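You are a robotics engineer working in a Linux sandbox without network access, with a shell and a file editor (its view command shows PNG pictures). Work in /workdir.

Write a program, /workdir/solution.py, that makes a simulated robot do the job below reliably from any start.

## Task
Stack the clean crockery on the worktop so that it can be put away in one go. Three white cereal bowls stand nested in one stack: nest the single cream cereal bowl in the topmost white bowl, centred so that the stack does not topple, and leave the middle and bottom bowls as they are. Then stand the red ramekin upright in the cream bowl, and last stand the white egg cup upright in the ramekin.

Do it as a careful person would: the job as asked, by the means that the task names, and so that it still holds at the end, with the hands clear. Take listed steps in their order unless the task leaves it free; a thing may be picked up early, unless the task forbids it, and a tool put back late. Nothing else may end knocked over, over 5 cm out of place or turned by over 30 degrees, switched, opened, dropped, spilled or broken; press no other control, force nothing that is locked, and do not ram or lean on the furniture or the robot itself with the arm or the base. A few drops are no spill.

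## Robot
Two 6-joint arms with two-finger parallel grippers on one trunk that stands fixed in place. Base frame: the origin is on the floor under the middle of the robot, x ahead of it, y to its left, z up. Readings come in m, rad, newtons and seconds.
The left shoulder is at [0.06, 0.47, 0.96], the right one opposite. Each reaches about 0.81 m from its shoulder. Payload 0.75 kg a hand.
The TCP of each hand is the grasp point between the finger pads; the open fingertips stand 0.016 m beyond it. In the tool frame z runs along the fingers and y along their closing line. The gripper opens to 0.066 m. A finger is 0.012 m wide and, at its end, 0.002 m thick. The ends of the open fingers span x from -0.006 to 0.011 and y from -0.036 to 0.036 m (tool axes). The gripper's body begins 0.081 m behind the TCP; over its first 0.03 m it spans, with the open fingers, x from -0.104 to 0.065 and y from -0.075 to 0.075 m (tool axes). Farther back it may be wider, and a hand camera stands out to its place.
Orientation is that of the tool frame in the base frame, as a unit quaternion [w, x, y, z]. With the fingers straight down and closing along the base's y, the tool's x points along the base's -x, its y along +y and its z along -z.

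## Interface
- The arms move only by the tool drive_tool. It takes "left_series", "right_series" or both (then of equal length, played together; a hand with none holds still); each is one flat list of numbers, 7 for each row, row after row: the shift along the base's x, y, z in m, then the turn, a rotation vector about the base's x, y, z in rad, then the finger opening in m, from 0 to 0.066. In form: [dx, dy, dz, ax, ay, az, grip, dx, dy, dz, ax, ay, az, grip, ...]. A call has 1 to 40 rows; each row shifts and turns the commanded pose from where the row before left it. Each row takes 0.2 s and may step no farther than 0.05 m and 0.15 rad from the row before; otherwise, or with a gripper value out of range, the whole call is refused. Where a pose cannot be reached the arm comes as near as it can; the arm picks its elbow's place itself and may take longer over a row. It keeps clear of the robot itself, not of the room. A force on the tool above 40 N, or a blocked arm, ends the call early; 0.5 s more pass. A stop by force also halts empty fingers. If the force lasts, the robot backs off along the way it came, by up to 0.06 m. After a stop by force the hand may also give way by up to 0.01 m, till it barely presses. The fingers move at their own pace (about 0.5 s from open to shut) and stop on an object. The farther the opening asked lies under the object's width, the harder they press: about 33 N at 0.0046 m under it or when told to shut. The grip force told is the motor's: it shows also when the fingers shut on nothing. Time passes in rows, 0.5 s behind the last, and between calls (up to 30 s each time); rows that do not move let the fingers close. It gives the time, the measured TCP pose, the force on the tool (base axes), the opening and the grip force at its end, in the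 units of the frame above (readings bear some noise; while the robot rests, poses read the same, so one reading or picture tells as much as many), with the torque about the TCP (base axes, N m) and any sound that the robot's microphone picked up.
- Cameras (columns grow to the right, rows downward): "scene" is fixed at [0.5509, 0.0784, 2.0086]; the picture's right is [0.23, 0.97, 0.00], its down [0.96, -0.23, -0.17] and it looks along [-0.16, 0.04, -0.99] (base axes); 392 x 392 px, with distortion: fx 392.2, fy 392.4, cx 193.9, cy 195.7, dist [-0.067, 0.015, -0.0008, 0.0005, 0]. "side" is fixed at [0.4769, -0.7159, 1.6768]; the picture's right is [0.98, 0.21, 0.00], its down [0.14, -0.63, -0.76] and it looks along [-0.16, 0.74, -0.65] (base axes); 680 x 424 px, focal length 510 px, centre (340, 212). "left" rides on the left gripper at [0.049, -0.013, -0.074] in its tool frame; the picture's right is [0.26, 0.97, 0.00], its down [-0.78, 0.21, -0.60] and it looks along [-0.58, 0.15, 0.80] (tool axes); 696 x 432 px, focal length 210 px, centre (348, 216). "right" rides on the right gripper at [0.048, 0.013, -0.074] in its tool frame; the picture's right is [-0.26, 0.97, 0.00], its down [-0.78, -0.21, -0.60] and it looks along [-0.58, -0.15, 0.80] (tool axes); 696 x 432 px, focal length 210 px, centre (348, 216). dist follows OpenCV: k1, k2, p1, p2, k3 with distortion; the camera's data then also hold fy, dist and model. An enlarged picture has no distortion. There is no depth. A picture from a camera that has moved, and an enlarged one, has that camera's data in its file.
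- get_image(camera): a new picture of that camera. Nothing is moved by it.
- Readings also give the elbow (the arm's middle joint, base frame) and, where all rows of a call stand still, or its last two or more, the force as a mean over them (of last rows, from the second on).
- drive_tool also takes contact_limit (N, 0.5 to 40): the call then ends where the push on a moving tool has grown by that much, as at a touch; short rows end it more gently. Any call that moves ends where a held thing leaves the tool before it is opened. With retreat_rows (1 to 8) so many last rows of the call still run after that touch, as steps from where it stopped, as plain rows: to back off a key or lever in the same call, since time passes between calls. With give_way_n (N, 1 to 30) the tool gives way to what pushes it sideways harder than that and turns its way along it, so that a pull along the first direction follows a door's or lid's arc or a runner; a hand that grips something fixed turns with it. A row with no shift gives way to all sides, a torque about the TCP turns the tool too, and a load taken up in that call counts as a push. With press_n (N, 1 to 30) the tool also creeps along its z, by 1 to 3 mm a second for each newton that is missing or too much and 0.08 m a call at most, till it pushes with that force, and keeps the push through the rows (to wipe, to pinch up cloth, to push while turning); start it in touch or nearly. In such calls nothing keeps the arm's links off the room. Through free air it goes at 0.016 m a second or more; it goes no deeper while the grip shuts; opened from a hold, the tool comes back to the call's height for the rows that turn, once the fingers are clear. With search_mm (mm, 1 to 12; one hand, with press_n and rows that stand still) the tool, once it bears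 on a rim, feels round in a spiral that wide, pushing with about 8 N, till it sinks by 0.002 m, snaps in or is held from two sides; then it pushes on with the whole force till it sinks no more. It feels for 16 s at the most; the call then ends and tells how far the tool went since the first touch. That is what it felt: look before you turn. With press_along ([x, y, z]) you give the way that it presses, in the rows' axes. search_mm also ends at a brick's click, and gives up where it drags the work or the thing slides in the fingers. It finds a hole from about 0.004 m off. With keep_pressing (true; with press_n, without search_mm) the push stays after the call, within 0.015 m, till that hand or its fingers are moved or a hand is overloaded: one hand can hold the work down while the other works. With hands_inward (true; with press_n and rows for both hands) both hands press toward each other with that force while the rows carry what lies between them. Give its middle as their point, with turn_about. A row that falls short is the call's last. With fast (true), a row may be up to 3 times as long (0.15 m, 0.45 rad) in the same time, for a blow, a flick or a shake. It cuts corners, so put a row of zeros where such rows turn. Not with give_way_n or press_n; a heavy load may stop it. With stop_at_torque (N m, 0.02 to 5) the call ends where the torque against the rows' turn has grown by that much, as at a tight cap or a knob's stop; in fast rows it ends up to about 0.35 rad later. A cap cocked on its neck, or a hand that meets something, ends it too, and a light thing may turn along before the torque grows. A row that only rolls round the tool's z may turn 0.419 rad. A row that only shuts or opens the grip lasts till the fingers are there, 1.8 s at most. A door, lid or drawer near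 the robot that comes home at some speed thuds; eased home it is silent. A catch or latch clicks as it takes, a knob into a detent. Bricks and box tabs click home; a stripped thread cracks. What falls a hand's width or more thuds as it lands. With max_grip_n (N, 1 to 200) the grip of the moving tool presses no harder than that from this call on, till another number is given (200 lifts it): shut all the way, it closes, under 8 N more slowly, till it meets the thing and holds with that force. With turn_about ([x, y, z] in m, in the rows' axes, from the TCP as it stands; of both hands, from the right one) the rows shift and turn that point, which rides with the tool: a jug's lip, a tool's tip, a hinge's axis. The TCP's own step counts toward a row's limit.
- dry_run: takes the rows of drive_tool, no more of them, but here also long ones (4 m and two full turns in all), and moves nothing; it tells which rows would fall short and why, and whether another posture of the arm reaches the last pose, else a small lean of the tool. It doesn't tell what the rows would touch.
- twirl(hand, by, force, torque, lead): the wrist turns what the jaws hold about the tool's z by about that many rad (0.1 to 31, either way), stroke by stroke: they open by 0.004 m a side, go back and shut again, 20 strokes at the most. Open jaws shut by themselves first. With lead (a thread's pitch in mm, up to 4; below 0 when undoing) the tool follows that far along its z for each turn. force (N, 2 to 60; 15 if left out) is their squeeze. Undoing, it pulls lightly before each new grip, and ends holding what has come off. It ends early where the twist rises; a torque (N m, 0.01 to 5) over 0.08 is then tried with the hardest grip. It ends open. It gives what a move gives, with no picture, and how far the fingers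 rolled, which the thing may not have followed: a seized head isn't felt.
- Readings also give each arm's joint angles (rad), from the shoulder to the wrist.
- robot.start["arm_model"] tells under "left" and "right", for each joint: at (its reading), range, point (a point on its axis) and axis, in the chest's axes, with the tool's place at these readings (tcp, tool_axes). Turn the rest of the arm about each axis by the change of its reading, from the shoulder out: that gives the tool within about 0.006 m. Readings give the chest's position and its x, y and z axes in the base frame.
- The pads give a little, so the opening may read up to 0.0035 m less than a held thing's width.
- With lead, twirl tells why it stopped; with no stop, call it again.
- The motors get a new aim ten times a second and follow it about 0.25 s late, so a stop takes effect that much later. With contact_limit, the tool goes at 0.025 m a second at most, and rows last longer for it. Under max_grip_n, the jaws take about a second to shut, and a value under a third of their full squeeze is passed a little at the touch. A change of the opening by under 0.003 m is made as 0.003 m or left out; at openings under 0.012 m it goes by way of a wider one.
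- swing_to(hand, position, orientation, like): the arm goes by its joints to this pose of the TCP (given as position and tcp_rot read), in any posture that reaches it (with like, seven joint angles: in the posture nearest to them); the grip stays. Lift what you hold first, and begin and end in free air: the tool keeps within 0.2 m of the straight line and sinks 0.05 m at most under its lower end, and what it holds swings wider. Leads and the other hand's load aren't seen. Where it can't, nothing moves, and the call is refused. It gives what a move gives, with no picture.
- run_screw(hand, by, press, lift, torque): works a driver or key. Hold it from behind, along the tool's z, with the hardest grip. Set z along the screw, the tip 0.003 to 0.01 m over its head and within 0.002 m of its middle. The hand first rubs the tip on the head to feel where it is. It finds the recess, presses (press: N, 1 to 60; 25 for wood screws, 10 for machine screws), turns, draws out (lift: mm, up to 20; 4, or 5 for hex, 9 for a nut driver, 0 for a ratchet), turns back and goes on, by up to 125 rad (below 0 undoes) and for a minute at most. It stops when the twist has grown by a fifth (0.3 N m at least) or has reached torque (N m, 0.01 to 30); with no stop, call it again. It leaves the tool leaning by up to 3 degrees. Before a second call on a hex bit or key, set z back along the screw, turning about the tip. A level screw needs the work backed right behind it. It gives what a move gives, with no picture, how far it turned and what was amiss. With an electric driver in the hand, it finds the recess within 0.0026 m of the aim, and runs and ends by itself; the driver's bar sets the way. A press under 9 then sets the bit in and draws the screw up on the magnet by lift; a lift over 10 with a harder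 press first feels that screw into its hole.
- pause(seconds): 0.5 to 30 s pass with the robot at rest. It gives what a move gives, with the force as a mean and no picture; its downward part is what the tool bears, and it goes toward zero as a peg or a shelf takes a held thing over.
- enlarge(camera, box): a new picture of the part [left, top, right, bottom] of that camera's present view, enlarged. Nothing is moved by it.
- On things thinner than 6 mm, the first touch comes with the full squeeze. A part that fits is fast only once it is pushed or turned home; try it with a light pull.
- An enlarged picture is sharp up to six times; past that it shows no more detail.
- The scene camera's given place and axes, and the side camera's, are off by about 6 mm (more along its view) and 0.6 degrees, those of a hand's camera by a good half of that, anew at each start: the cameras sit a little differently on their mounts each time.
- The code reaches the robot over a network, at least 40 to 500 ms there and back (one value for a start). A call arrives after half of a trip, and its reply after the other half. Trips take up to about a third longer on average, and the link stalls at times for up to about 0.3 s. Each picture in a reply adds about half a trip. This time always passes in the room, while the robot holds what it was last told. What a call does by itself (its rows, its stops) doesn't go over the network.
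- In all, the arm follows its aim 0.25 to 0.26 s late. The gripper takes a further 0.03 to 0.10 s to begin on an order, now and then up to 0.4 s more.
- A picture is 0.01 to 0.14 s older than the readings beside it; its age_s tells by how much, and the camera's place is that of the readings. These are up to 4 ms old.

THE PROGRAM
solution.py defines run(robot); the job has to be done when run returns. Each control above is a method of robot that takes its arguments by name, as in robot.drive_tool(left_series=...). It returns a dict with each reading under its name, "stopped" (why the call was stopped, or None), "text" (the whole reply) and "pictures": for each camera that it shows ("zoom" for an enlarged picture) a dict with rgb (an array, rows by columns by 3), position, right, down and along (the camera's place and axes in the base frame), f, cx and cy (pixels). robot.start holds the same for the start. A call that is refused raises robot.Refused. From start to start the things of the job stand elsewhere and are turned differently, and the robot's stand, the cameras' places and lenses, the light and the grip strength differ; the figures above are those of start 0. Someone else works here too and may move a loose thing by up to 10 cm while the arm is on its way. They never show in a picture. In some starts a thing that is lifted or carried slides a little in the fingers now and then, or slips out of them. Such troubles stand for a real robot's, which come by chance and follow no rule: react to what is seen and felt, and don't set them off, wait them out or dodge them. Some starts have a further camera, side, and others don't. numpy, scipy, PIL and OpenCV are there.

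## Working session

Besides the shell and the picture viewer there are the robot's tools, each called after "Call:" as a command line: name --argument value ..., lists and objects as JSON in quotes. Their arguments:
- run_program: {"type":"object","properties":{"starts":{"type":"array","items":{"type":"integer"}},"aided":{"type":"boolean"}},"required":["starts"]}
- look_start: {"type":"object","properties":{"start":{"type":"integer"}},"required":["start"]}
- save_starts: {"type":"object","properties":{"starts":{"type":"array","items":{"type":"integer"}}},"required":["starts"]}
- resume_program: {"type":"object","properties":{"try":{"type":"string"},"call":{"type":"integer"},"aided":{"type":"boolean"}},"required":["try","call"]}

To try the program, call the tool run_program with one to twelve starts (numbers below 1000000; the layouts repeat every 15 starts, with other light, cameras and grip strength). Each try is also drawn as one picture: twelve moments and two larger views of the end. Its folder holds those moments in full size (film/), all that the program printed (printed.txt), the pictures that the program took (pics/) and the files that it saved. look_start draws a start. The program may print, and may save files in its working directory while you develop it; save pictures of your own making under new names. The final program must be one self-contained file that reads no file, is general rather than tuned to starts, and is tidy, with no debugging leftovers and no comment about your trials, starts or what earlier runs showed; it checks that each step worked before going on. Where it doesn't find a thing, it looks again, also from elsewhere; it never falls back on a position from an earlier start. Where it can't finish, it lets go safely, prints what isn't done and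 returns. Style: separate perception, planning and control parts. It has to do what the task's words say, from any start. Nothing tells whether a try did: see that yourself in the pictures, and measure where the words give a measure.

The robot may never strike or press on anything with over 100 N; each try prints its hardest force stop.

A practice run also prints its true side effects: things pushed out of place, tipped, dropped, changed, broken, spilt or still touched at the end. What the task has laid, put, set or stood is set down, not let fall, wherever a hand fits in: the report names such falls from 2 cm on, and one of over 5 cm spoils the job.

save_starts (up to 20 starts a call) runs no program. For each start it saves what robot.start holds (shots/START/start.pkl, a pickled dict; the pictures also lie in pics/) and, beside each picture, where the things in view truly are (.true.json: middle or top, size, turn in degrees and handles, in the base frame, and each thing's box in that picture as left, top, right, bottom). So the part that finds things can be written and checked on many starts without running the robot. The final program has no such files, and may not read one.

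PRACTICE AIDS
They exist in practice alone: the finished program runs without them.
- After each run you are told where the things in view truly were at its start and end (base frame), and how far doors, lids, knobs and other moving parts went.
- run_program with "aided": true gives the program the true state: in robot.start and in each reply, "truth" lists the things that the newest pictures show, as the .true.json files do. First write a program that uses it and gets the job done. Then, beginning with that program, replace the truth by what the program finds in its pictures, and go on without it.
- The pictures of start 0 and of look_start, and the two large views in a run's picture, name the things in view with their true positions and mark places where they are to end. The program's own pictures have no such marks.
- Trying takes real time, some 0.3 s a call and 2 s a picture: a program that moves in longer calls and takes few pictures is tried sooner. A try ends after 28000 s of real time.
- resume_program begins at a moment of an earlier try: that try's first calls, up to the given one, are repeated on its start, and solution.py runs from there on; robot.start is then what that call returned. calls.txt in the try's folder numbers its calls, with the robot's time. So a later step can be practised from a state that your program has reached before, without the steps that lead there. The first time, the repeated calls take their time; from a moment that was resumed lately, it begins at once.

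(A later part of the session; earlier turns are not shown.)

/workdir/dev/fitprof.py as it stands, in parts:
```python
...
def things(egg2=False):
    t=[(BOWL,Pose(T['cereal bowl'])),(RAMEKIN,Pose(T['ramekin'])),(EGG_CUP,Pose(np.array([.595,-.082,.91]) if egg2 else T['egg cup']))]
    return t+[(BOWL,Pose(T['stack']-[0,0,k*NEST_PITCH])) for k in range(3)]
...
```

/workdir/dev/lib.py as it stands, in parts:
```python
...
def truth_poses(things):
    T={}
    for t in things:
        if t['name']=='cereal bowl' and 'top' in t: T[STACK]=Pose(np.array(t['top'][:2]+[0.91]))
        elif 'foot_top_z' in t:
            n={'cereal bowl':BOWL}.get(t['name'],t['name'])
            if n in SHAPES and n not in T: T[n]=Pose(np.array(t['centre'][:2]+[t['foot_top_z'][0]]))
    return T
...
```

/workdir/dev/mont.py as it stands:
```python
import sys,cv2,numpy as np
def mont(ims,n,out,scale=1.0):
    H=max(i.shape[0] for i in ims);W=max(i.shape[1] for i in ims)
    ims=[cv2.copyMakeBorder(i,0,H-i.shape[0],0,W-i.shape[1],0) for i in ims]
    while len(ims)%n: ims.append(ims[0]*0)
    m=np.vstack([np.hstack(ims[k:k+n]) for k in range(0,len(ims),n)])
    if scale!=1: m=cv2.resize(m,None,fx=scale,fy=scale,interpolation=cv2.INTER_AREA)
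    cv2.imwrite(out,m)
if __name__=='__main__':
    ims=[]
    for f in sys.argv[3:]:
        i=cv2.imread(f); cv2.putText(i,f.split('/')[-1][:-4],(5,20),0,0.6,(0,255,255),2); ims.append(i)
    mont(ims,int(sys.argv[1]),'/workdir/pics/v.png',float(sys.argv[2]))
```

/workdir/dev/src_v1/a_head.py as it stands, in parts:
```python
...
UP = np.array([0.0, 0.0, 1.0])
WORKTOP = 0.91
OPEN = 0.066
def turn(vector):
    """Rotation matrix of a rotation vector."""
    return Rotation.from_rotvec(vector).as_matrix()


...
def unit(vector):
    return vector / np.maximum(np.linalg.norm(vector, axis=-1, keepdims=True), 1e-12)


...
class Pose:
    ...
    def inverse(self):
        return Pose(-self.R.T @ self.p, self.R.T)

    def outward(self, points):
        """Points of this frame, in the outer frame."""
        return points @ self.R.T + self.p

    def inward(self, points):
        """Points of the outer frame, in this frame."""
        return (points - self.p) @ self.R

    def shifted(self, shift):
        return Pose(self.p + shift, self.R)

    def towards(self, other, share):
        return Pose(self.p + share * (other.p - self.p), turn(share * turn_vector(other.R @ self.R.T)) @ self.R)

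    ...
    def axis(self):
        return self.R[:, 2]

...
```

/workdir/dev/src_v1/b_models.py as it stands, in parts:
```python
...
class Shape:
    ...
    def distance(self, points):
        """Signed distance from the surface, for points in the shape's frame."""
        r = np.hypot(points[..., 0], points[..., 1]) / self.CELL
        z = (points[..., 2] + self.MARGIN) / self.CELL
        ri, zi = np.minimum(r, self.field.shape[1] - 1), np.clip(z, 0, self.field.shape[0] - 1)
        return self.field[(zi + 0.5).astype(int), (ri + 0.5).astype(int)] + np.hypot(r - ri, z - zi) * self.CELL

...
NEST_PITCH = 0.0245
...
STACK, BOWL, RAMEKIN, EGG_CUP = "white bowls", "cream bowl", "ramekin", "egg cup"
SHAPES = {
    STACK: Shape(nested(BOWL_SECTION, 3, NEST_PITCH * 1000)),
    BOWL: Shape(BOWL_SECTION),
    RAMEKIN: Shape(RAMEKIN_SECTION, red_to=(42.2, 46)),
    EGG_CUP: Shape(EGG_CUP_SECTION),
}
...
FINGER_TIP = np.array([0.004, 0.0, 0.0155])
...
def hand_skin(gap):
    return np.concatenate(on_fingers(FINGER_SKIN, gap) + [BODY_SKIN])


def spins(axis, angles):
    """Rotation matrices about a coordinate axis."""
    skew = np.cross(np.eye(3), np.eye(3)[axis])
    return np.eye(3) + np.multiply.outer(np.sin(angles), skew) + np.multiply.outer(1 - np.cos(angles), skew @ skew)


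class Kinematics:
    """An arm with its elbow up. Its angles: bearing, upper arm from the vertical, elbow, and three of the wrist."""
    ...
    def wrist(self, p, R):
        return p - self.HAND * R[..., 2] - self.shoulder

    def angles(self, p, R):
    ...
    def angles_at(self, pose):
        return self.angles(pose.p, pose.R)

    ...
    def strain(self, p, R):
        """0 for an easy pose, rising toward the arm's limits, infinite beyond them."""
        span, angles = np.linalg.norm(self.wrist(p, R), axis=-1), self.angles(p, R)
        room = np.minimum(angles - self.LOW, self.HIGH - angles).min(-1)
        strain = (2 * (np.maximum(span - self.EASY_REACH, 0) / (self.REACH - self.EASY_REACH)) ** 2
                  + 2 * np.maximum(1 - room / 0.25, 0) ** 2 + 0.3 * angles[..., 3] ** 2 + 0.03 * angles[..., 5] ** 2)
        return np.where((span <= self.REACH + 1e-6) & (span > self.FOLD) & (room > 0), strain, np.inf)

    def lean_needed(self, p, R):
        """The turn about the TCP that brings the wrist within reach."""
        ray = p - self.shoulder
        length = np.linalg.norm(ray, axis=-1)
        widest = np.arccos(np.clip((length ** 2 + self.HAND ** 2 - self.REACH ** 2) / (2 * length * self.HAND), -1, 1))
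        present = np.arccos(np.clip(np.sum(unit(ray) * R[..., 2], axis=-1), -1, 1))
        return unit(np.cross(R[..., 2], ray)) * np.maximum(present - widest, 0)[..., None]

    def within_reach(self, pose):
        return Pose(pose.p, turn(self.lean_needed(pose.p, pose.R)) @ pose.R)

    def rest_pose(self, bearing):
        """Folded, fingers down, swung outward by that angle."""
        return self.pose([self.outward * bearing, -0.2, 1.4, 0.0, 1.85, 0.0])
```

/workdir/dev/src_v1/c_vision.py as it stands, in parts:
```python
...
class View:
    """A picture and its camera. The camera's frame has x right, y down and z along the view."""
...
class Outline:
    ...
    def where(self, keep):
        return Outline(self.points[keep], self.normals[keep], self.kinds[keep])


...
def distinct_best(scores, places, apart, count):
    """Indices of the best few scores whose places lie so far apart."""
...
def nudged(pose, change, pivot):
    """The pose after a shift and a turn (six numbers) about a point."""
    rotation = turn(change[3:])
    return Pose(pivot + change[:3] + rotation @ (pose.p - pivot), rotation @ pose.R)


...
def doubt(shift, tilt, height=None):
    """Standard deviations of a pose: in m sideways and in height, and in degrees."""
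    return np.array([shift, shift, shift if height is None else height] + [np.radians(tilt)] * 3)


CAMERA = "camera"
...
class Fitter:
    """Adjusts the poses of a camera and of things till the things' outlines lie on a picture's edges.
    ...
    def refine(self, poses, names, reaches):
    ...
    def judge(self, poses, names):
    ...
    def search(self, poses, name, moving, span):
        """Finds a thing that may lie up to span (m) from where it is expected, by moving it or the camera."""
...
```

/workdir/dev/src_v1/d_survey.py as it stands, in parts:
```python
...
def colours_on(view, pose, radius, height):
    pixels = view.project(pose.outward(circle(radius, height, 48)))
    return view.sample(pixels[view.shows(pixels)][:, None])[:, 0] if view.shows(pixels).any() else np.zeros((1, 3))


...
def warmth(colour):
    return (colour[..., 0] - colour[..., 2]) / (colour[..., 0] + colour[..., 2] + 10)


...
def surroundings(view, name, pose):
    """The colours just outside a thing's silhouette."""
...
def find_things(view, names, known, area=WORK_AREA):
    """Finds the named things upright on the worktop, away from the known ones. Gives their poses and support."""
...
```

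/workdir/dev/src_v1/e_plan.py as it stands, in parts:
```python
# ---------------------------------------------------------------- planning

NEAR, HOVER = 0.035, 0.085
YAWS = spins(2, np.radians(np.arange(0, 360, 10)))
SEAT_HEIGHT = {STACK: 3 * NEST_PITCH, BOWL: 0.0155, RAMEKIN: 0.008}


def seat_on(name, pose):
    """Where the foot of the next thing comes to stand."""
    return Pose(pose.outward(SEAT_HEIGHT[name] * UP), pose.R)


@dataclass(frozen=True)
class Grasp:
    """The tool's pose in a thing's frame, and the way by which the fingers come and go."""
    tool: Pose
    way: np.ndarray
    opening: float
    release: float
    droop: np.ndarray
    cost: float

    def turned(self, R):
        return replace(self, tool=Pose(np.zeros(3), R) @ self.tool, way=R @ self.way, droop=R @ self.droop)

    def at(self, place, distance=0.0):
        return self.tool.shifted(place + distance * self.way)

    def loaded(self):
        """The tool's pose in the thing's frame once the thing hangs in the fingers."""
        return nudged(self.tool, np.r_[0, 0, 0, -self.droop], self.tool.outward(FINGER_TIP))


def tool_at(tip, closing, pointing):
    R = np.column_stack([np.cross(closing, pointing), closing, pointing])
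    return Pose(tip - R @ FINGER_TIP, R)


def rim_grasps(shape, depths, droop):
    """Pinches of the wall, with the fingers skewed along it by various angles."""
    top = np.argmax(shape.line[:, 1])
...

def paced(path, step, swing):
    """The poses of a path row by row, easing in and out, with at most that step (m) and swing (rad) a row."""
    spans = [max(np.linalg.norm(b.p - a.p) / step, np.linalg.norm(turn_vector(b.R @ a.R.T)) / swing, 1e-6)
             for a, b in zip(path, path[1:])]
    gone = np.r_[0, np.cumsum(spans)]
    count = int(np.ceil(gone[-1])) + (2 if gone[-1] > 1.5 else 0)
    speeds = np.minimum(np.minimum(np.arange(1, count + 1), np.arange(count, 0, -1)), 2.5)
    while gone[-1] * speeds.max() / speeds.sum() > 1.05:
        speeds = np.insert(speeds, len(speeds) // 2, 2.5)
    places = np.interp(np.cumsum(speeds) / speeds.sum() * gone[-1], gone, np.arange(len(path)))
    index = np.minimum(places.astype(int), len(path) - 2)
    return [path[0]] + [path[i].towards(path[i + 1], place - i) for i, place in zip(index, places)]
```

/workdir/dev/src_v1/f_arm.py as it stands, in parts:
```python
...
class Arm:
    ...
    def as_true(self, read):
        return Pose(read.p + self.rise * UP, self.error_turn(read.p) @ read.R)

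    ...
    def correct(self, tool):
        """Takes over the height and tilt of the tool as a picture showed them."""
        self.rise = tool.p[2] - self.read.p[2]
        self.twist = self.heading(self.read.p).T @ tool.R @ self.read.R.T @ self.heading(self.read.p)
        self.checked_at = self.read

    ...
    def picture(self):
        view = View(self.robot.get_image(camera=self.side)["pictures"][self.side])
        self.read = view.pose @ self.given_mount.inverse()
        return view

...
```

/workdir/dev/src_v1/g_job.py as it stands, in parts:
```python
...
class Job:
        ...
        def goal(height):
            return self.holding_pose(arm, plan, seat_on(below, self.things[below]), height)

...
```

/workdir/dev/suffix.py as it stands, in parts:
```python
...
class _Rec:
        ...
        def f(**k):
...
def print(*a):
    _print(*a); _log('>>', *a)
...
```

View /workdir/pics/v.png

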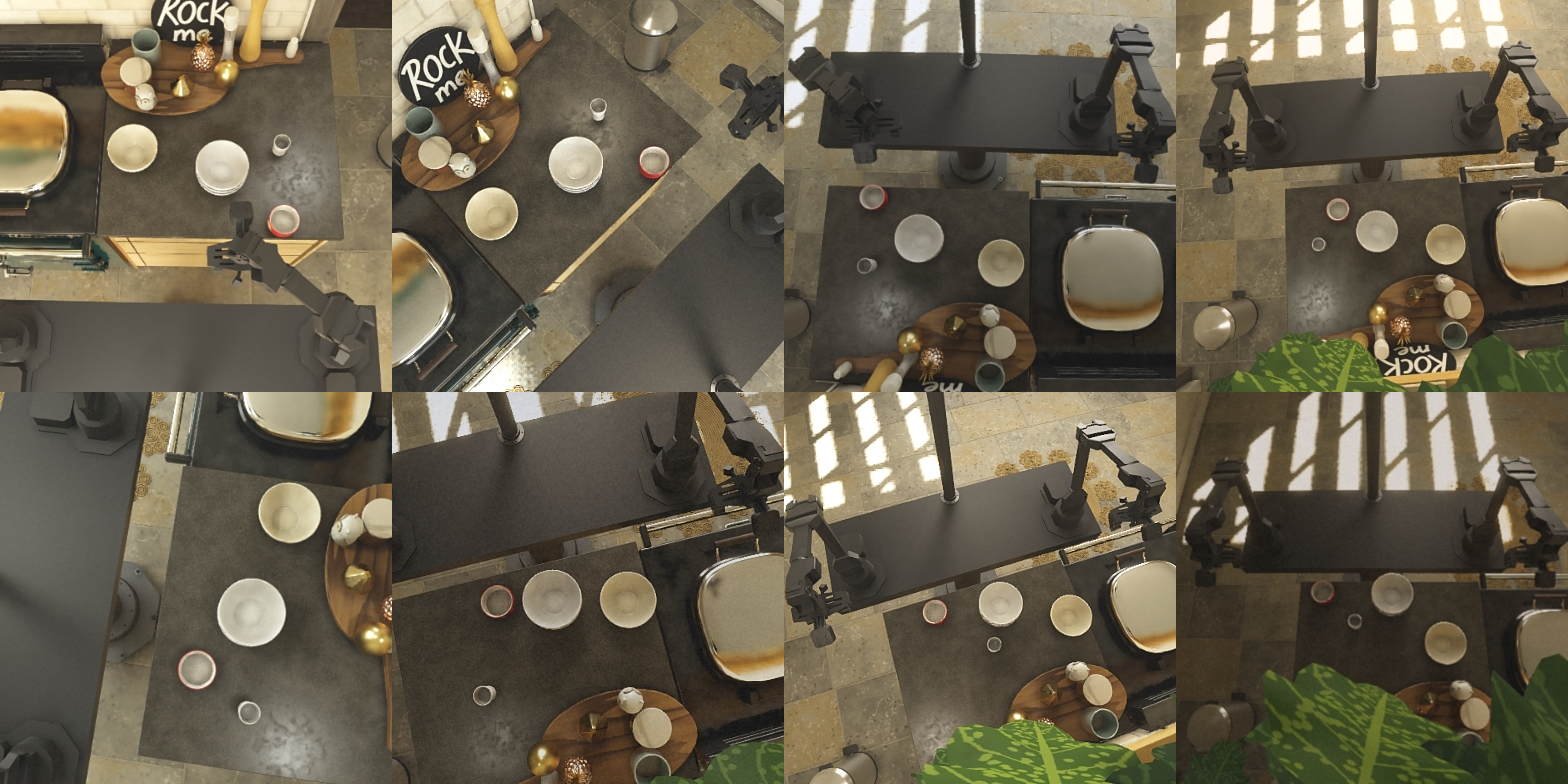

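```bash
cd /workdir && python3 - <<'EOF'
s=open('src/d_survey.py').read()
s+='''def free_spots(view, name, things):
    """Places among the things where one of them could be stood: clear of all, and bare worktop in the picture."""
    radius, places = SHAPES[name].radius, np.array([pose.p for pose in things.values()])
    bare = np.median(np.concatenate([surroundings(view, n, pose) for n, pose in things.items()]), axis=0)
    spots, rooms = [], []
    for x, y in itertools.product(*(np.arange(places[:, k].min() + 0.03, places[:, k].max(), 0.015) for k in (0, 1))):
        spot = Pose(np.array([x, y, WORKTOP]))
        room = min(np.linalg.norm((pose.p - spot.p)[:2]) - SHAPES[n].radius - radius for n, pose in things.items())
        colours = np.concatenate([colours_on(view, spot, r, 0.0) for r in np.linspace(0.01, radius + 0.01, 5)])
        odd = (np.abs(np.log((colours + 10) / (bare + 10))).max(1) > 0.45) | (np.abs(warmth(colours) - warmth(bare)) > 0.12)
        if room > 0.025 and odd.mean() < 0.03:
            spots.append(spot.p)
            rooms.append(room)
    return [Pose(spots[k]) for k in distinct_best(np.array(rooms), np.reshape(spots, (-1, 3)), 0.04, 16)]


# ---------------------------------------------------------------- perception: what is known

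ORDER = [STACK, BOWL, RAMEKIN, EGG_CUP]
SEAT_HEIGHT = {STACK: 3 * NEST_PITCH, BOWL: 0.0155, RAMEKIN: 0.008}
LEEWAY = {BOWL: (0.006, 0.006, np.radians(5)), RAMEKIN: (0.012, 0.007, np.radians(7)), EGG_CUP: (0.017, 0.008, np.radians(10))}


def mean_support(fit):
    """The share of all the edges in sight that the picture bears out. A few edges alone count for little."""
    return sum(fit.support[name] * seen for name, seen in fit.seen.items()) / (sum(fit.seen.values()) + 8)


class World:
    """The poses of the crockery, as the fixed cameras place it, and which of it stands in the pile."""

    def __init__(self):
        self.things, self.pile, self.spots = {}, [STACK], []

    def others(self, name):
        return {n: pose for n, pose in self.things.items() if n != name}

    def seat(self):
        """Where the foot of the next thing is to stand."""
        top = self.pile[-1]
        return Pose(self.things[top].outward(SEAT_HEIGHT[top] * UP))

    def is_seated(self, name):
        aside, above, tilt = LEEWAY[name]
        offset = self.things[name].p - self.seat().p
        return np.linalg.norm(offset[:2]) < aside and abs(offset[2]) < above and self.things[name].tilt < tilt

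    def survey(self, view, names):
        """Looks for these things on the worktop. Returns those that it doesn't find."""
        known = {name: pose for name, pose in self.things.items() if name not in names}
        found = find_things(view, names, known)
        self.things.update({name: pose for name, (pose, _) in found.items()})
        return [name for name in names if name not in found]

    def fitter(self, arm, view, doubts):
        beliefs = {CAMERA: arm.pose @ arm.mount, **self.things}
        if arm.held:
            beliefs[arm.held] = arm.pose @ arm.grip
        doubts = {CAMERA: arm.doubt(), **{name: doubt(0.0003, 0.2) for name in self.things}, **doubts}
        return Fitter(view, beliefs, doubts, arm.held, arm.mount.inward(np.zeros(3)))

    def locate(self, arm, view, names, span):
        """Corrects the hand's pose by things in its picture, which may lie up to span from where they are expected."""
        fitter = self.fitter(arm, view, {CAMERA: np.maximum(arm.doubt(), doubt(span / 3, 0, 0))})
        fit = fitter.judge(fitter.refine(fitter.beliefs, names, (8, 6, 4, 3)), names)
        for name in names:
            if mean_support(fit) < 0.75:
                rough = fitter.search(fitter.beliefs, name, CAMERA, span).poses
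                fit = max(fit, fitter.judge(fitter.refine(rough, names, (4, 3)), names), key=mean_support)
        if mean_support(fit) < 0.55:
            return False
        arm.correct(fit.poses[CAMERA] @ arm.mount.inverse())
        return True

    def measure(self, arm, view, name, span):
        """Measures the pose of one thing, by a hand whose own pose is known. It may lie up to span off."""
        fitter = self.fitter(arm, view, {CAMERA: doubt(0.0003, 0.1), name: doubt(span / 4, 300 * span)})
        fit = fitter.judge(fitter.refine(fitter.beliefs, [name], (12, 8, 6, 4, 3) if span > 0.01 else (6, 4, 3)), [name])
        if fit.support[name] < 0.75:
            fit = max(fit, fitter.search(fitter.beliefs, name, name, max(span, 0.02)), key=mean_support)
        if mean_support(fit) < 0.45:
            return False
        self.things[name] = fit.poses[name]
        if name == arm.held:
            arm.grip = arm.pose.inverse() @ fit.poses[name]
        return True


'''
open('src/d_survey.py','w').write(s)

s=open('src/e_plan.py').read()
head='''# ---------------------------------------------------------------- planning

NEAR, HOVER = 0.04, 0.085
YAWS = spins(2, np.radians(np.arange(0, 360, 10)))
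RELAY_COST = 3.0


@dataclass(frozen=True)
class Grasp:
    """The tool's pose in a thing's frame, and the way by which the fingers come and go."""
    tool: Pose
    way: np.ndarray
    opening: float
    release: float
    droop: np.ndarray
    cost: float

    def turned(self, R):
        return replace(self, tool=Pose(np.zeros(3), R) @ self.tool, way=R @ self.way, droop=R @ self.droop)

    def at(self, thing, distance=0.0):
        """The tool's pose on a thing, drawn back by a distance: first along the way, then upward."""
        along = min(distance, NEAR)
        return (thing @ self.tool.shifted(along * self.way)).shifted((distance - along) * UP)

    def loaded(self):
        """The tool's pose in the thing's frame once the thing hangs in the fingers."""
        return nudged(self.tool, np.r_[0, 0, 0, -self.droop], self.tool.outward(FINGER_TIP))


def tool_at(tip, closing, pointing):
    R = np.column_stack([np.cross(closing, pointing), closing, pointing])
    return Pose(tip - R @ FINGER_TIP, R)


def rim_grasps(shape, depths, droop):
    """Pinches of the wall, with the fingers skewed along it by various angles. Deep ones hold best."""
    top = np.argmax(shape.line[:, 1])

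    def mid_wall(height):
        faces = (shape.line[:top], shape.line[:top:-1])
        return np.array([np.mean([np.interp(height, f[:, 1], f[:, 0]) for f in faces]), 0, height])

    along = np.array([0.0, 1.0, 0.0])
    for depth, sign, skew in itertools.product(depths, (1, -1), np.radians(np.arange(-50, 51, 10))):
        tip = mid_wall(shape.height - depth)
        way = unit(mid_wall(shape.height - 0.004) - tip)
        tool = tool_at(tip + 0.3 * depth * np.tan(skew) * along, sign * np.cross(along, way),
                       np.sin(skew) * along - np.cos(skew) * way)
        cost = 2.5 * skew ** 2 + 0.1 * (1 / depth - 1 / max(depths))
        yield Grasp(tool, way, 0.034, 0.014, -droop * along, cost)
        yield Grasp(tool, way, 0.018, 0.014, -droop * along, cost + 2)


def cup_grasps(shape, depth):
    """Grasps across the cup, with the fingers leaning by various angles."""
    for lean in np.radians(np.arange(-55, 56, 5)):
        tip = np.array([0.006 * np.sin(lean), 0, shape.height - depth * (0.4 + 0.6 * np.cos(lean))])
        tool = tool_at(tip, np.array([0.0, 1.0, 0.0]), np.array([np.sin(lean), 0, -np.cos(lean)]))
        yield Grasp(tool, UP, OPEN, 0.064, np.zeros(3), 1.2 * lean ** 2)


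GRASPS = {
    BOWL: list(rim_grasps(SHAPES[BOWL], [0.021, 0.018, 0.015], np.radians(4.5))),
    RAMEKIN: list(rim_grasps(SHAPES[RAMEKIN], [0.026, 0.022, 0.018, 0.015, 0.012], np.radians(-2))),
    EGG_CUP: list(cup_grasps(SHAPES[EGG_CUP], 0.022)),
}


def clearance(points, things):
    """Distance of each point from the worktop and the things."""
    room = points[..., 2] - WORKTOP
    for name, pose in things.items():
        room = np.minimum(room, SHAPES[name].distance(pose.inward(points)))
    return room


def crowding(room, least, ample):
    """0 with ample room, rising to 4 with the least that will do, infinite below that."""
    share = np.min((room - least) / (ample - least), axis=-1)
    return np.where(share >= 0, 4 * np.maximum(1 - share, 0) ** 2, np.inf)


def view_cost(name, tool, mount):
    """A camera that looks flat over the rim sees little of it."""
    ray = tool.outward(mount.p) - SHAPES[name].height * UP
    return 1.5 * max(0.0, 1 - np.arcsin(unit(ray)[2]) / np.radians(35))


def round_about(thing, tool):
    """Positions and orientations of the tool at each yaw about a thing's axis."""
    return thing.outward(YAWS @ tool.p), thing.R @ YAWS @ tool.R


def reach_costs(arm, p, R, lifts):
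    """The strain of tool poses and of these lifts from them, with the lean that each needs against the lean allowed."""
    p, R = arm.as_read_many(p, R)
    cost = 0.0
    for weight, lift, allowed in [(1.0, 0.0, 0.025)] + [(0.3, *entry) for entry in lifts]:
        lean = arm.kinematics.lean_needed(p + lift, R)
        excess = np.linalg.norm(lean, axis=1) / allowed
        cost += weight * arm.kinematics.strain(p + lift, turn(lean) @ R) + np.where(excess < 2.5, excess ** 2, np.inf)
    return cost


def roll_at(arm, p, R):
    return arm.kinematics.angles(p, R)[..., 5]


def pick_costs(arm, name, grasp, things):
    """The cost of taking a thing by a grasp at each yaw. What lies behind the things is not known to be clear."""
    thing, others = things[name], {n: pose for n, pose in things.items() if n != name}
    p, R = round_about(thing, grasp.tool)
    back = NEAR * (YAWS @ grasp.way) @ thing.R.T
    cost = reach_costs(arm, p, R, [(back, 0.1), (back + (HOVER - NEAR) * UP, 0.4)])
    cost += 0.05 * np.abs(roll_at(arm, p, R) - roll_at(arm, arm.read.p, arm.read.R))
    able = np.isfinite(cost)
    if able.any():
        skin = hand_skin(grasp.opening)[::2]
        points = p[able, None] + skin @ np.swapaxes(R[able], 1, 2)
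        behind = np.maximum(thing.p[0] + SHAPES[name].radius + 0.03 - points[..., 0], points[..., 2] - WORKTOP - 0.1)
        room = np.minimum(clearance(points, others), np.maximum(behind, 0.012))
        room = np.minimum(room, 0.02 + points[..., 2] - WORKTOP - 0.001 * 0) if False else room
        rear = np.minimum(FINGER_TIP[2] - skin[:, 2], 0.1)
        cost[able] += crowding(room, 0.002 + 0.08 * rear, 0.015 + 0.2 * rear)
    return cost


def place_costs(arm, tool, release, seat, others):
    """The cost of setting a thing on a seat at each yaw, with the tool at that pose in the thing's frame."""
    p, R = round_about(seat, tool)
    cost = reach_costs(arm, p, R, [(NEAR * UP, 0.15), (HOVER * UP, 0.3)])
    able = np.isfinite(cost)
    if able.any():
        skin = hand_skin(release)
        rear = FINGER_TIP[2] - skin[:, 2]
        cost[able] += crowding(clearance(p[able, None] + skin @ np.swapaxes(R[able], 1, 2), others), 0.04 * rear, 0.005 + 0.1 * rear)
    return cost


@dataclass(frozen=True)
class Plan:
    cost: float
    arm: object = None
    grasp: Grasp = None
    seat: Pose = None


def plan_transfer(arms, name, things, seat):
    """The cheapest arm and grasp to take a thing from where it is and set it on a seat."""
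    others = {n: pose for n, pose in things.items() if n != name}
    best = Plan(np.inf)
    for grasp, arm in itertools.product(sorted(GRASPS[name], key=lambda g: g.cost), arms):
        cost = grasp.cost + view_cost(name, grasp.tool, arm.mount)
        if cost >= best.cost:
            continue
        picking = pick_costs(arm, name, grasp, things)
        if cost + picking.min() >= best.cost:
            continue
        placing = place_costs(arm, grasp.loaded(), grasp.release, seat, others)
        first, last = (roll_at(arm, *round_about(pose, grasp.tool)) for pose in (things[name], seat))
        total = cost + picking + np.min(placing + 0.1 * np.abs(first[:, None] - last), axis=1)
        if total.min() < best.cost:
            best = Plan(total.min(), arm, grasp.turned(YAWS[np.argmin(total)]), seat)
    return best


def plan_step(arms, name, things, seat, spots):
    """The transfer of a thing to its seat, or first to a spot on the worktop from which that is much easier."""
    best = plan_transfer(arms, name, things, seat)
    least = best.cost - RELAY_COST
    for spot in spots if least > 2 else []:
        onward = plan_transfer(arms, name, {**things, name: spot}, seat)
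        first = plan_transfer(arms, name, things, spot) if onward.cost < least else Plan(np.inf)
        if first.cost + onward.cost < least:
            best, least = first, first.cost + onward.cost
    return best


def plan_placing(arm, seats, others):
    """The pose in which a held thing is best let go: over one of the seats, and as low as the fingers fit."""
    tool, best, least = arm.grip.inverse(), None, np.inf
    for seat, lift in itertools.product(seats, (0.0, 0.004, 0.008, 0.012)):
        raised = seat.shifted(lift * UP)
        costs = (place_costs(arm, tool, arm.grasp.release, raised, others) + 400 * lift + 5 * np.linalg.norm(seat.p - arm.pose.p)
                 + 0.5 * np.abs(roll_at(arm, *round_about(raised, tool)) - roll_at(arm, arm.read.p, arm.read.R)))
        if costs.min() < least:
            best, least = Pose(raised.p, YAWS[np.argmin(costs)]), costs.min()
    return best


def plan_look(arms, spot):
    """An arm, and a pose in which its open fingers hover over a spot."""
    options = []
    for arm, grasp in itertools.product(arms, GRASPS[EGG_CUP]):
        p, R = round_about(Pose(spot), grasp.at(Pose(-SHAPES[EGG_CUP].height * UP), HOVER))
        costs = reach_costs(arm, p, R, []) + grasp.cost + 0.05 * np.abs(roll_at(arm, p, R))
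        options.append((costs.min(), arm, Pose(p[np.argmin(costs)], R[np.argmin(costs)])))
    return min(options, key=lambda option: option[0])[1:]


def straight_path(start, goal):
    return [start.towards(goal, share) for share in np.linspace(0, 1, 5)]


def plan_route(arm, goal, skin, things, level):
    """A way of the tool to a goal (as the arm reads it) on which these points of the tool's frame stay clear.
    It crosses at the level or above; without a level it stays as low as it can. The wrist turns evenly on it."""
    start, kinematics = arm.read, arm.kinematics
    first, last = kinematics.angles_at(start), kinematics.angles_at(goal)
    top = max(start.p[2], goal.p[2], level or 0)
    courses = [[(0.0, height), (1.0, height)] for height in top + np.array([0, 0.025, 0.05, 0.09, 0.14])]
    if level is None:
        courses = [[]] + [[(share if goal.p[2] > start.p[2] else 1 - share, top)] for share in (0.8, 0.6, 0.4, 0.2)] + courses
    best, least = None, np.inf
    for course in courses:
        corners, path = [(0.0, start.p[2])] + course + [(1.0, goal.p[2])], [start]
        for a, b in zip(corners, corners[1:]):
            for share, height in np.linspace(a, b, 2 + int(30 * (b[0] - a[0]) + 100 * abs(b[1] - a[1])))[1:]:
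                place = np.r_[(start.p + share * (goal.p - start.p))[:2], height]
                path.append(kinematics.within_reach(Pose(place, kinematics.pose(first + share * (last - first)).R)))
        room = clearance(np.array([arm.as_true(pose).outward(skin) for pose in path]), things).min(1)
        gone = np.r_[0, np.cumsum([np.linalg.norm(b.p - a.p) for a, b in zip(path, path[1:])])]
        need = np.minimum(0.035, np.minimum(room[0] + 0.2 * gone, room[-1] + 0.2 * (gone[-1] - gone)))
        lack = np.max(need - room)
        if lack < least - 0.002:
            best, least = path, lack
        if lack < 0.006:
            break
    return best


'''
head=head.replace("        room = np.minimum(room, 0.02 + points[..., 2] - WORKTOP - 0.001 * 0) if False else room\n","")
s=head+s[s.index('def paced('):]
open('src/e_plan.py','w').write(s)
EOF
cat > dev/t7.py <<'EOF'
from lib import *
np.set_printoptions(precision=2)
class A:
    def __init__(s,h): s.side=h; s.kinematics=Kinematics(h); s.read=s.kinematics.rest_pose(0); s.mount=Pose(np.array([.049,-.013*s.kinematics.outward,-.074]))
    def as_read_many(s,p,R): return p,R
arms=[A('left'),A('right')]
for i in map(int,sys.argv[1:]) if len(sys.argv)>1 else range(15):
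    T=truth_poses(json.load(open(f'/workdir/shots/{i}/pics/000_scene.true.json'))['things'])
    v=View(pickle.load(open(f'/workdir/shots/{i}/start.pkl','rb'))['pictures']['scene'])
    W=World(); W.survey(v,ORDER); S=dict(W.things); W.things=T
    for n in (BOWL,RAMEKIN,EGG_CUP):
      for k in range(3):
        t0=time.time(); seat=W.seat(); spots=free_spots(v,n,S) if k==0 else []
        spots=[Pose(np.r_[(x.p+T[STACK].p-S[STACK].p)[:2],WORKTOP]) for x in spots]
        P=plan_step(arms,n,T,seat,spots)
        if P.arm:
            g=P.grasp; K=P.arm.kinematics; a=g.at(T[n]); arm=P.arm; arm.grip=g.loaded().inverse(); arm.grasp=g; r0=arm.read; arm.read=arm.pose=a
            e=plan_placing(arm,[P.seat],W.others(n)); arm.read=r0; b=e@arm.grip.inverse()
            tip=g.tool.outward(FINGER_TIP)
            room=clearance(b.outward(hand_skin(g.release)),W.others(n)); rp=clearance(a.outward(hand_skin(g.opening)),W.others(n))
            print(i,n[:5],P.arm.side[0],'cost %.1f depth %.0f skew %+.0f open %.0f at %+4.0f'%(P.cost,(SHAPES[n].height-tip[2])*1e3,np.degrees(np.arcsin(-g.tool.R[:,0]@g.way)),g.opening*1e3,np.degrees(np.arctan2(tip[1],tip[0]))),'span %.3f %.3f'%tuple(np.linalg.norm(K.wrist(x.p,x.R)) for x in(a,b)),'room %.0f %.0f lift %.0f'%(rp.min()*1e3,room.min()*1e3,(e.p-P.seat.p)[2]*1e3),len(spots),'%.1fs'%(time.time()-t0),'' if P.seat is seat else f'RELAY {P.seat.p[:2]}')
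            T[n]=P.seat
            if P.seat is seat: break
        else: print(i,n,'none',len(spots)); T[n]=seat; break
      W.pile.append(n)
EOF
cd dev && python3 t7.py
```

```text
0 cream l cost 1.1 depth 18 skew +0 open 34 at +120 span 0.405 0.519 room 45 5 lift 0 6 0.4s 
0 ramek r cost 5.8 depth 18 skew +20 open 34 at  -67 span 0.403 0.576 room 25 5 lift 0 13 10.8s 
0 egg c r cost 1.8 depth 18 skew -45 open 66 at  +10 span 0.463 0.519 room 36 6 lift 0 16 0.3s 
1 cream r cost 2.9 depth 18 skew +20 open 34 at +178 span 0.548 0.406 room 30 3 lift 0 0 0.5s 
1 ramek r cost 1.0 depth 22 skew +0 open 34 at +150 span 0.320 0.510 room 23 7 lift 0 2 0.3s 
1 egg c r cost 1.8 depth 19 skew -40 open 66 at  +50 span 0.420 0.432 room 29 6 lift 0 7 0.3s 
2 cream r cost 3.6 depth 18 skew -30 open 34 at  -97 span 0.553 0.393 room 24 2 lift 0 4 0.8s 
2 ramek r cost 1.3 depth 22 skew -0 open 34 at -100 span 0.460 0.523 room 23 7 lift 0 9 0.4s 
2 egg c r cost 1.8 depth 18 skew -45 open 66 at  +50 span 0.496 0.430 room 34 6 lift 0 14 0.3s 
3 cream l cost 1.1 depth 21 skew -20 open 34 at -178 span 0.544 0.454 room 40 42 lift 0 2 1.4s RELAY [0.44 0.05]
3 cream r cost 2.4 depth 18 skew -20 open 34 at  -98 span 0.538 0.515 room 43 3 lift 0 0 0.3s 
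3 ramek r cost 6.4 depth 18 skew +20 open 34 at  -87 span 0.351 0.581 room 25 5 lift 0 8 9.4s 
3 egg c r cost 1.8 depth 18 skew -45 open 66 at  +30 span 0.484 0.524 room 36 6 lift 0 13 0.3s 
4 cream l cost 2.3 depth 18 skew -0 open 34 at +110 span 0.395 0.557 room 45 5 lift 0 3 0.4s 
4 ramek r cost 1.3 depth 26 skew +0 open 34 at +170 span 0.317 0.528 room 19 5 lift 0 10 0.3s 
4 egg c r cost 0.4 depth 21 skew +20 open 66 at  +20 span 0.473 0.509 room 39 6 lift 0 16 0.3s 
5 cream l cost 2.2 depth 18 skew -0 open 34 at +110 span 0.466 0.554 room 45 5 lift 0 2 0.4s 
5 ramek r cost 4.5 depth 18 skew +20 open 34 at  -77 span 0.324 0.558 room 25 5 lift 0 9 0.9s 
5 egg c r cost 1.6 depth 19 skew +40 open 66 at  +30 span 0.521 0.509 room 40 6 lift 0 16 0.3s 
6 cream r cost 2.5 depth 18 skew -10 open 34 at -129 span 0.553 0.420 room 14 4 lift 0 0 0.4s 
6 ramek r cost 1.1 depth 22 skew +0 open 34 at -130 span 0.345 0.509 room 23 7 lift 0 0 0.3s 
6 egg c r cost 0.2 depth 22 skew +15 open 66 at  +10 span 0.433 0.505 room 36 6 lift 0 0 0.2s 
7 cream l cost 1.1 depth 18 skew +0 open 34 at +130 span 0.434 0.515 room 45 5 lift 0 1 0.3s 
7 ramek r cost 6.4 depth 18 skew +20 open 34 at  -67 span 0.350 0.582 room 25 5 lift 0 4 4.8s 
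7 egg c r cost 4.6 depth 17 skew -50 open 66 at  +70 span 0.504 0.506 room 9 7 lift 0 11 0.2s 
8 cream l cost 0.9 depth 18 skew +0 open 34 at +120 span 0.466 0.480 room 45 5 lift 0 0 0.3s 
8 ramek r cost 8.5 depth 15 skew +30 open 34 at  -56 span 0.316 0.565 room 27 5 lift 4 7 8.9s 
8 egg c r cost 2.4 depth 19 skew +40 open 66 at  +40 span 0.454 0.546 room 24 6 lift 0 16 0.3s 
9 cream r cost 1.4 depth 18 skew +0 open 34 at -120 span 0.545 0.376 room 42 5 lift 0 4 0.5s 
9 ramek r cost 1.0 depth 22 skew -0 open 34 at -120 span 0.309 0.465 room 23 7 lift 0 10 0.4s 
9 egg c r cost 1.0 depth 22 skew +5 open 66 at  -10 span 0.538 0.484 room 26 6 lift 0 15 0.3s 
10 cream l cost 4.9 depth 15 skew -40 open 34 at +147 span 0.484 0.553 room 39 5 lift 0 3 0.8s 
10 ramek r cost 1.3 depth 22 skew +0 open 34 at -130 span 0.358 0.518 room 23 7 lift 0 11 0.3s 
10 egg c r cost 0.3 depth 21 skew +20 open 66 at  +10 span 0.477 0.502 room 39 6 lift 0 16 0.3s 
11 cream l cost 4.8 depth 15 skew -40 open 34 at -147 span 0.441 0.552 room 39 5 lift 0 0 0.6s 
11 ramek r cost 11.2 depth 15 skew +30 open 34 at  -66 span 0.395 0.590 room 27 2 lift 0 4 4.9s 
11 egg c r cost 2.6 depth 17 skew -50 open 66 at  +50 span 0.425 0.539 room 24 7 lift 0 9 0.3s 
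12 cream l cost 1.4 depth 18 skew +0 open 34 at +120 span 0.381 0.531 room 45 5 lift 0 1 0.3s 
12 ramek r cost 4.1 depth 18 skew +20 open 34 at  -67 span 0.329 0.552 room 25 5 lift 0 7 0.9s 
12 egg c r cost 1.4 depth 20 skew +35 open 66 at  +30 span 0.483 0.520 room 39 6 lift 0 16 0.3s 
13 cream r cost 5.3 depth 15 skew +40 open 34 at +167 span 0.558 0.362 room 33 5 lift 0 0 0.7s 
13 ramek r cost 1.1 depth 22 skew +0 open 34 at -130 span 0.346 0.499 room 23 7 lift 0 4 0.3s 
13 egg c r cost 0.2 depth 22 skew +15 open 66 at  +10 span 0.492 0.500 room 39 6 lift 0 9 0.2s 
14 cream l cost 4.3 depth 15 skew -40 open 34 at  +87 span 0.418 0.537 room 39 5 lift 0 3 0.6s 
14 ramek r cost 1.1 depth 22 skew +0 open 34 at  -90 span 0.416 0.515 room 23 7 lift 0 11 0.3s 
14 egg c r cost 0.3 depth 21 skew +20 open 66 at  +20 span 0.524 0.481 room 39 6 lift 0 16 0.3s 
```

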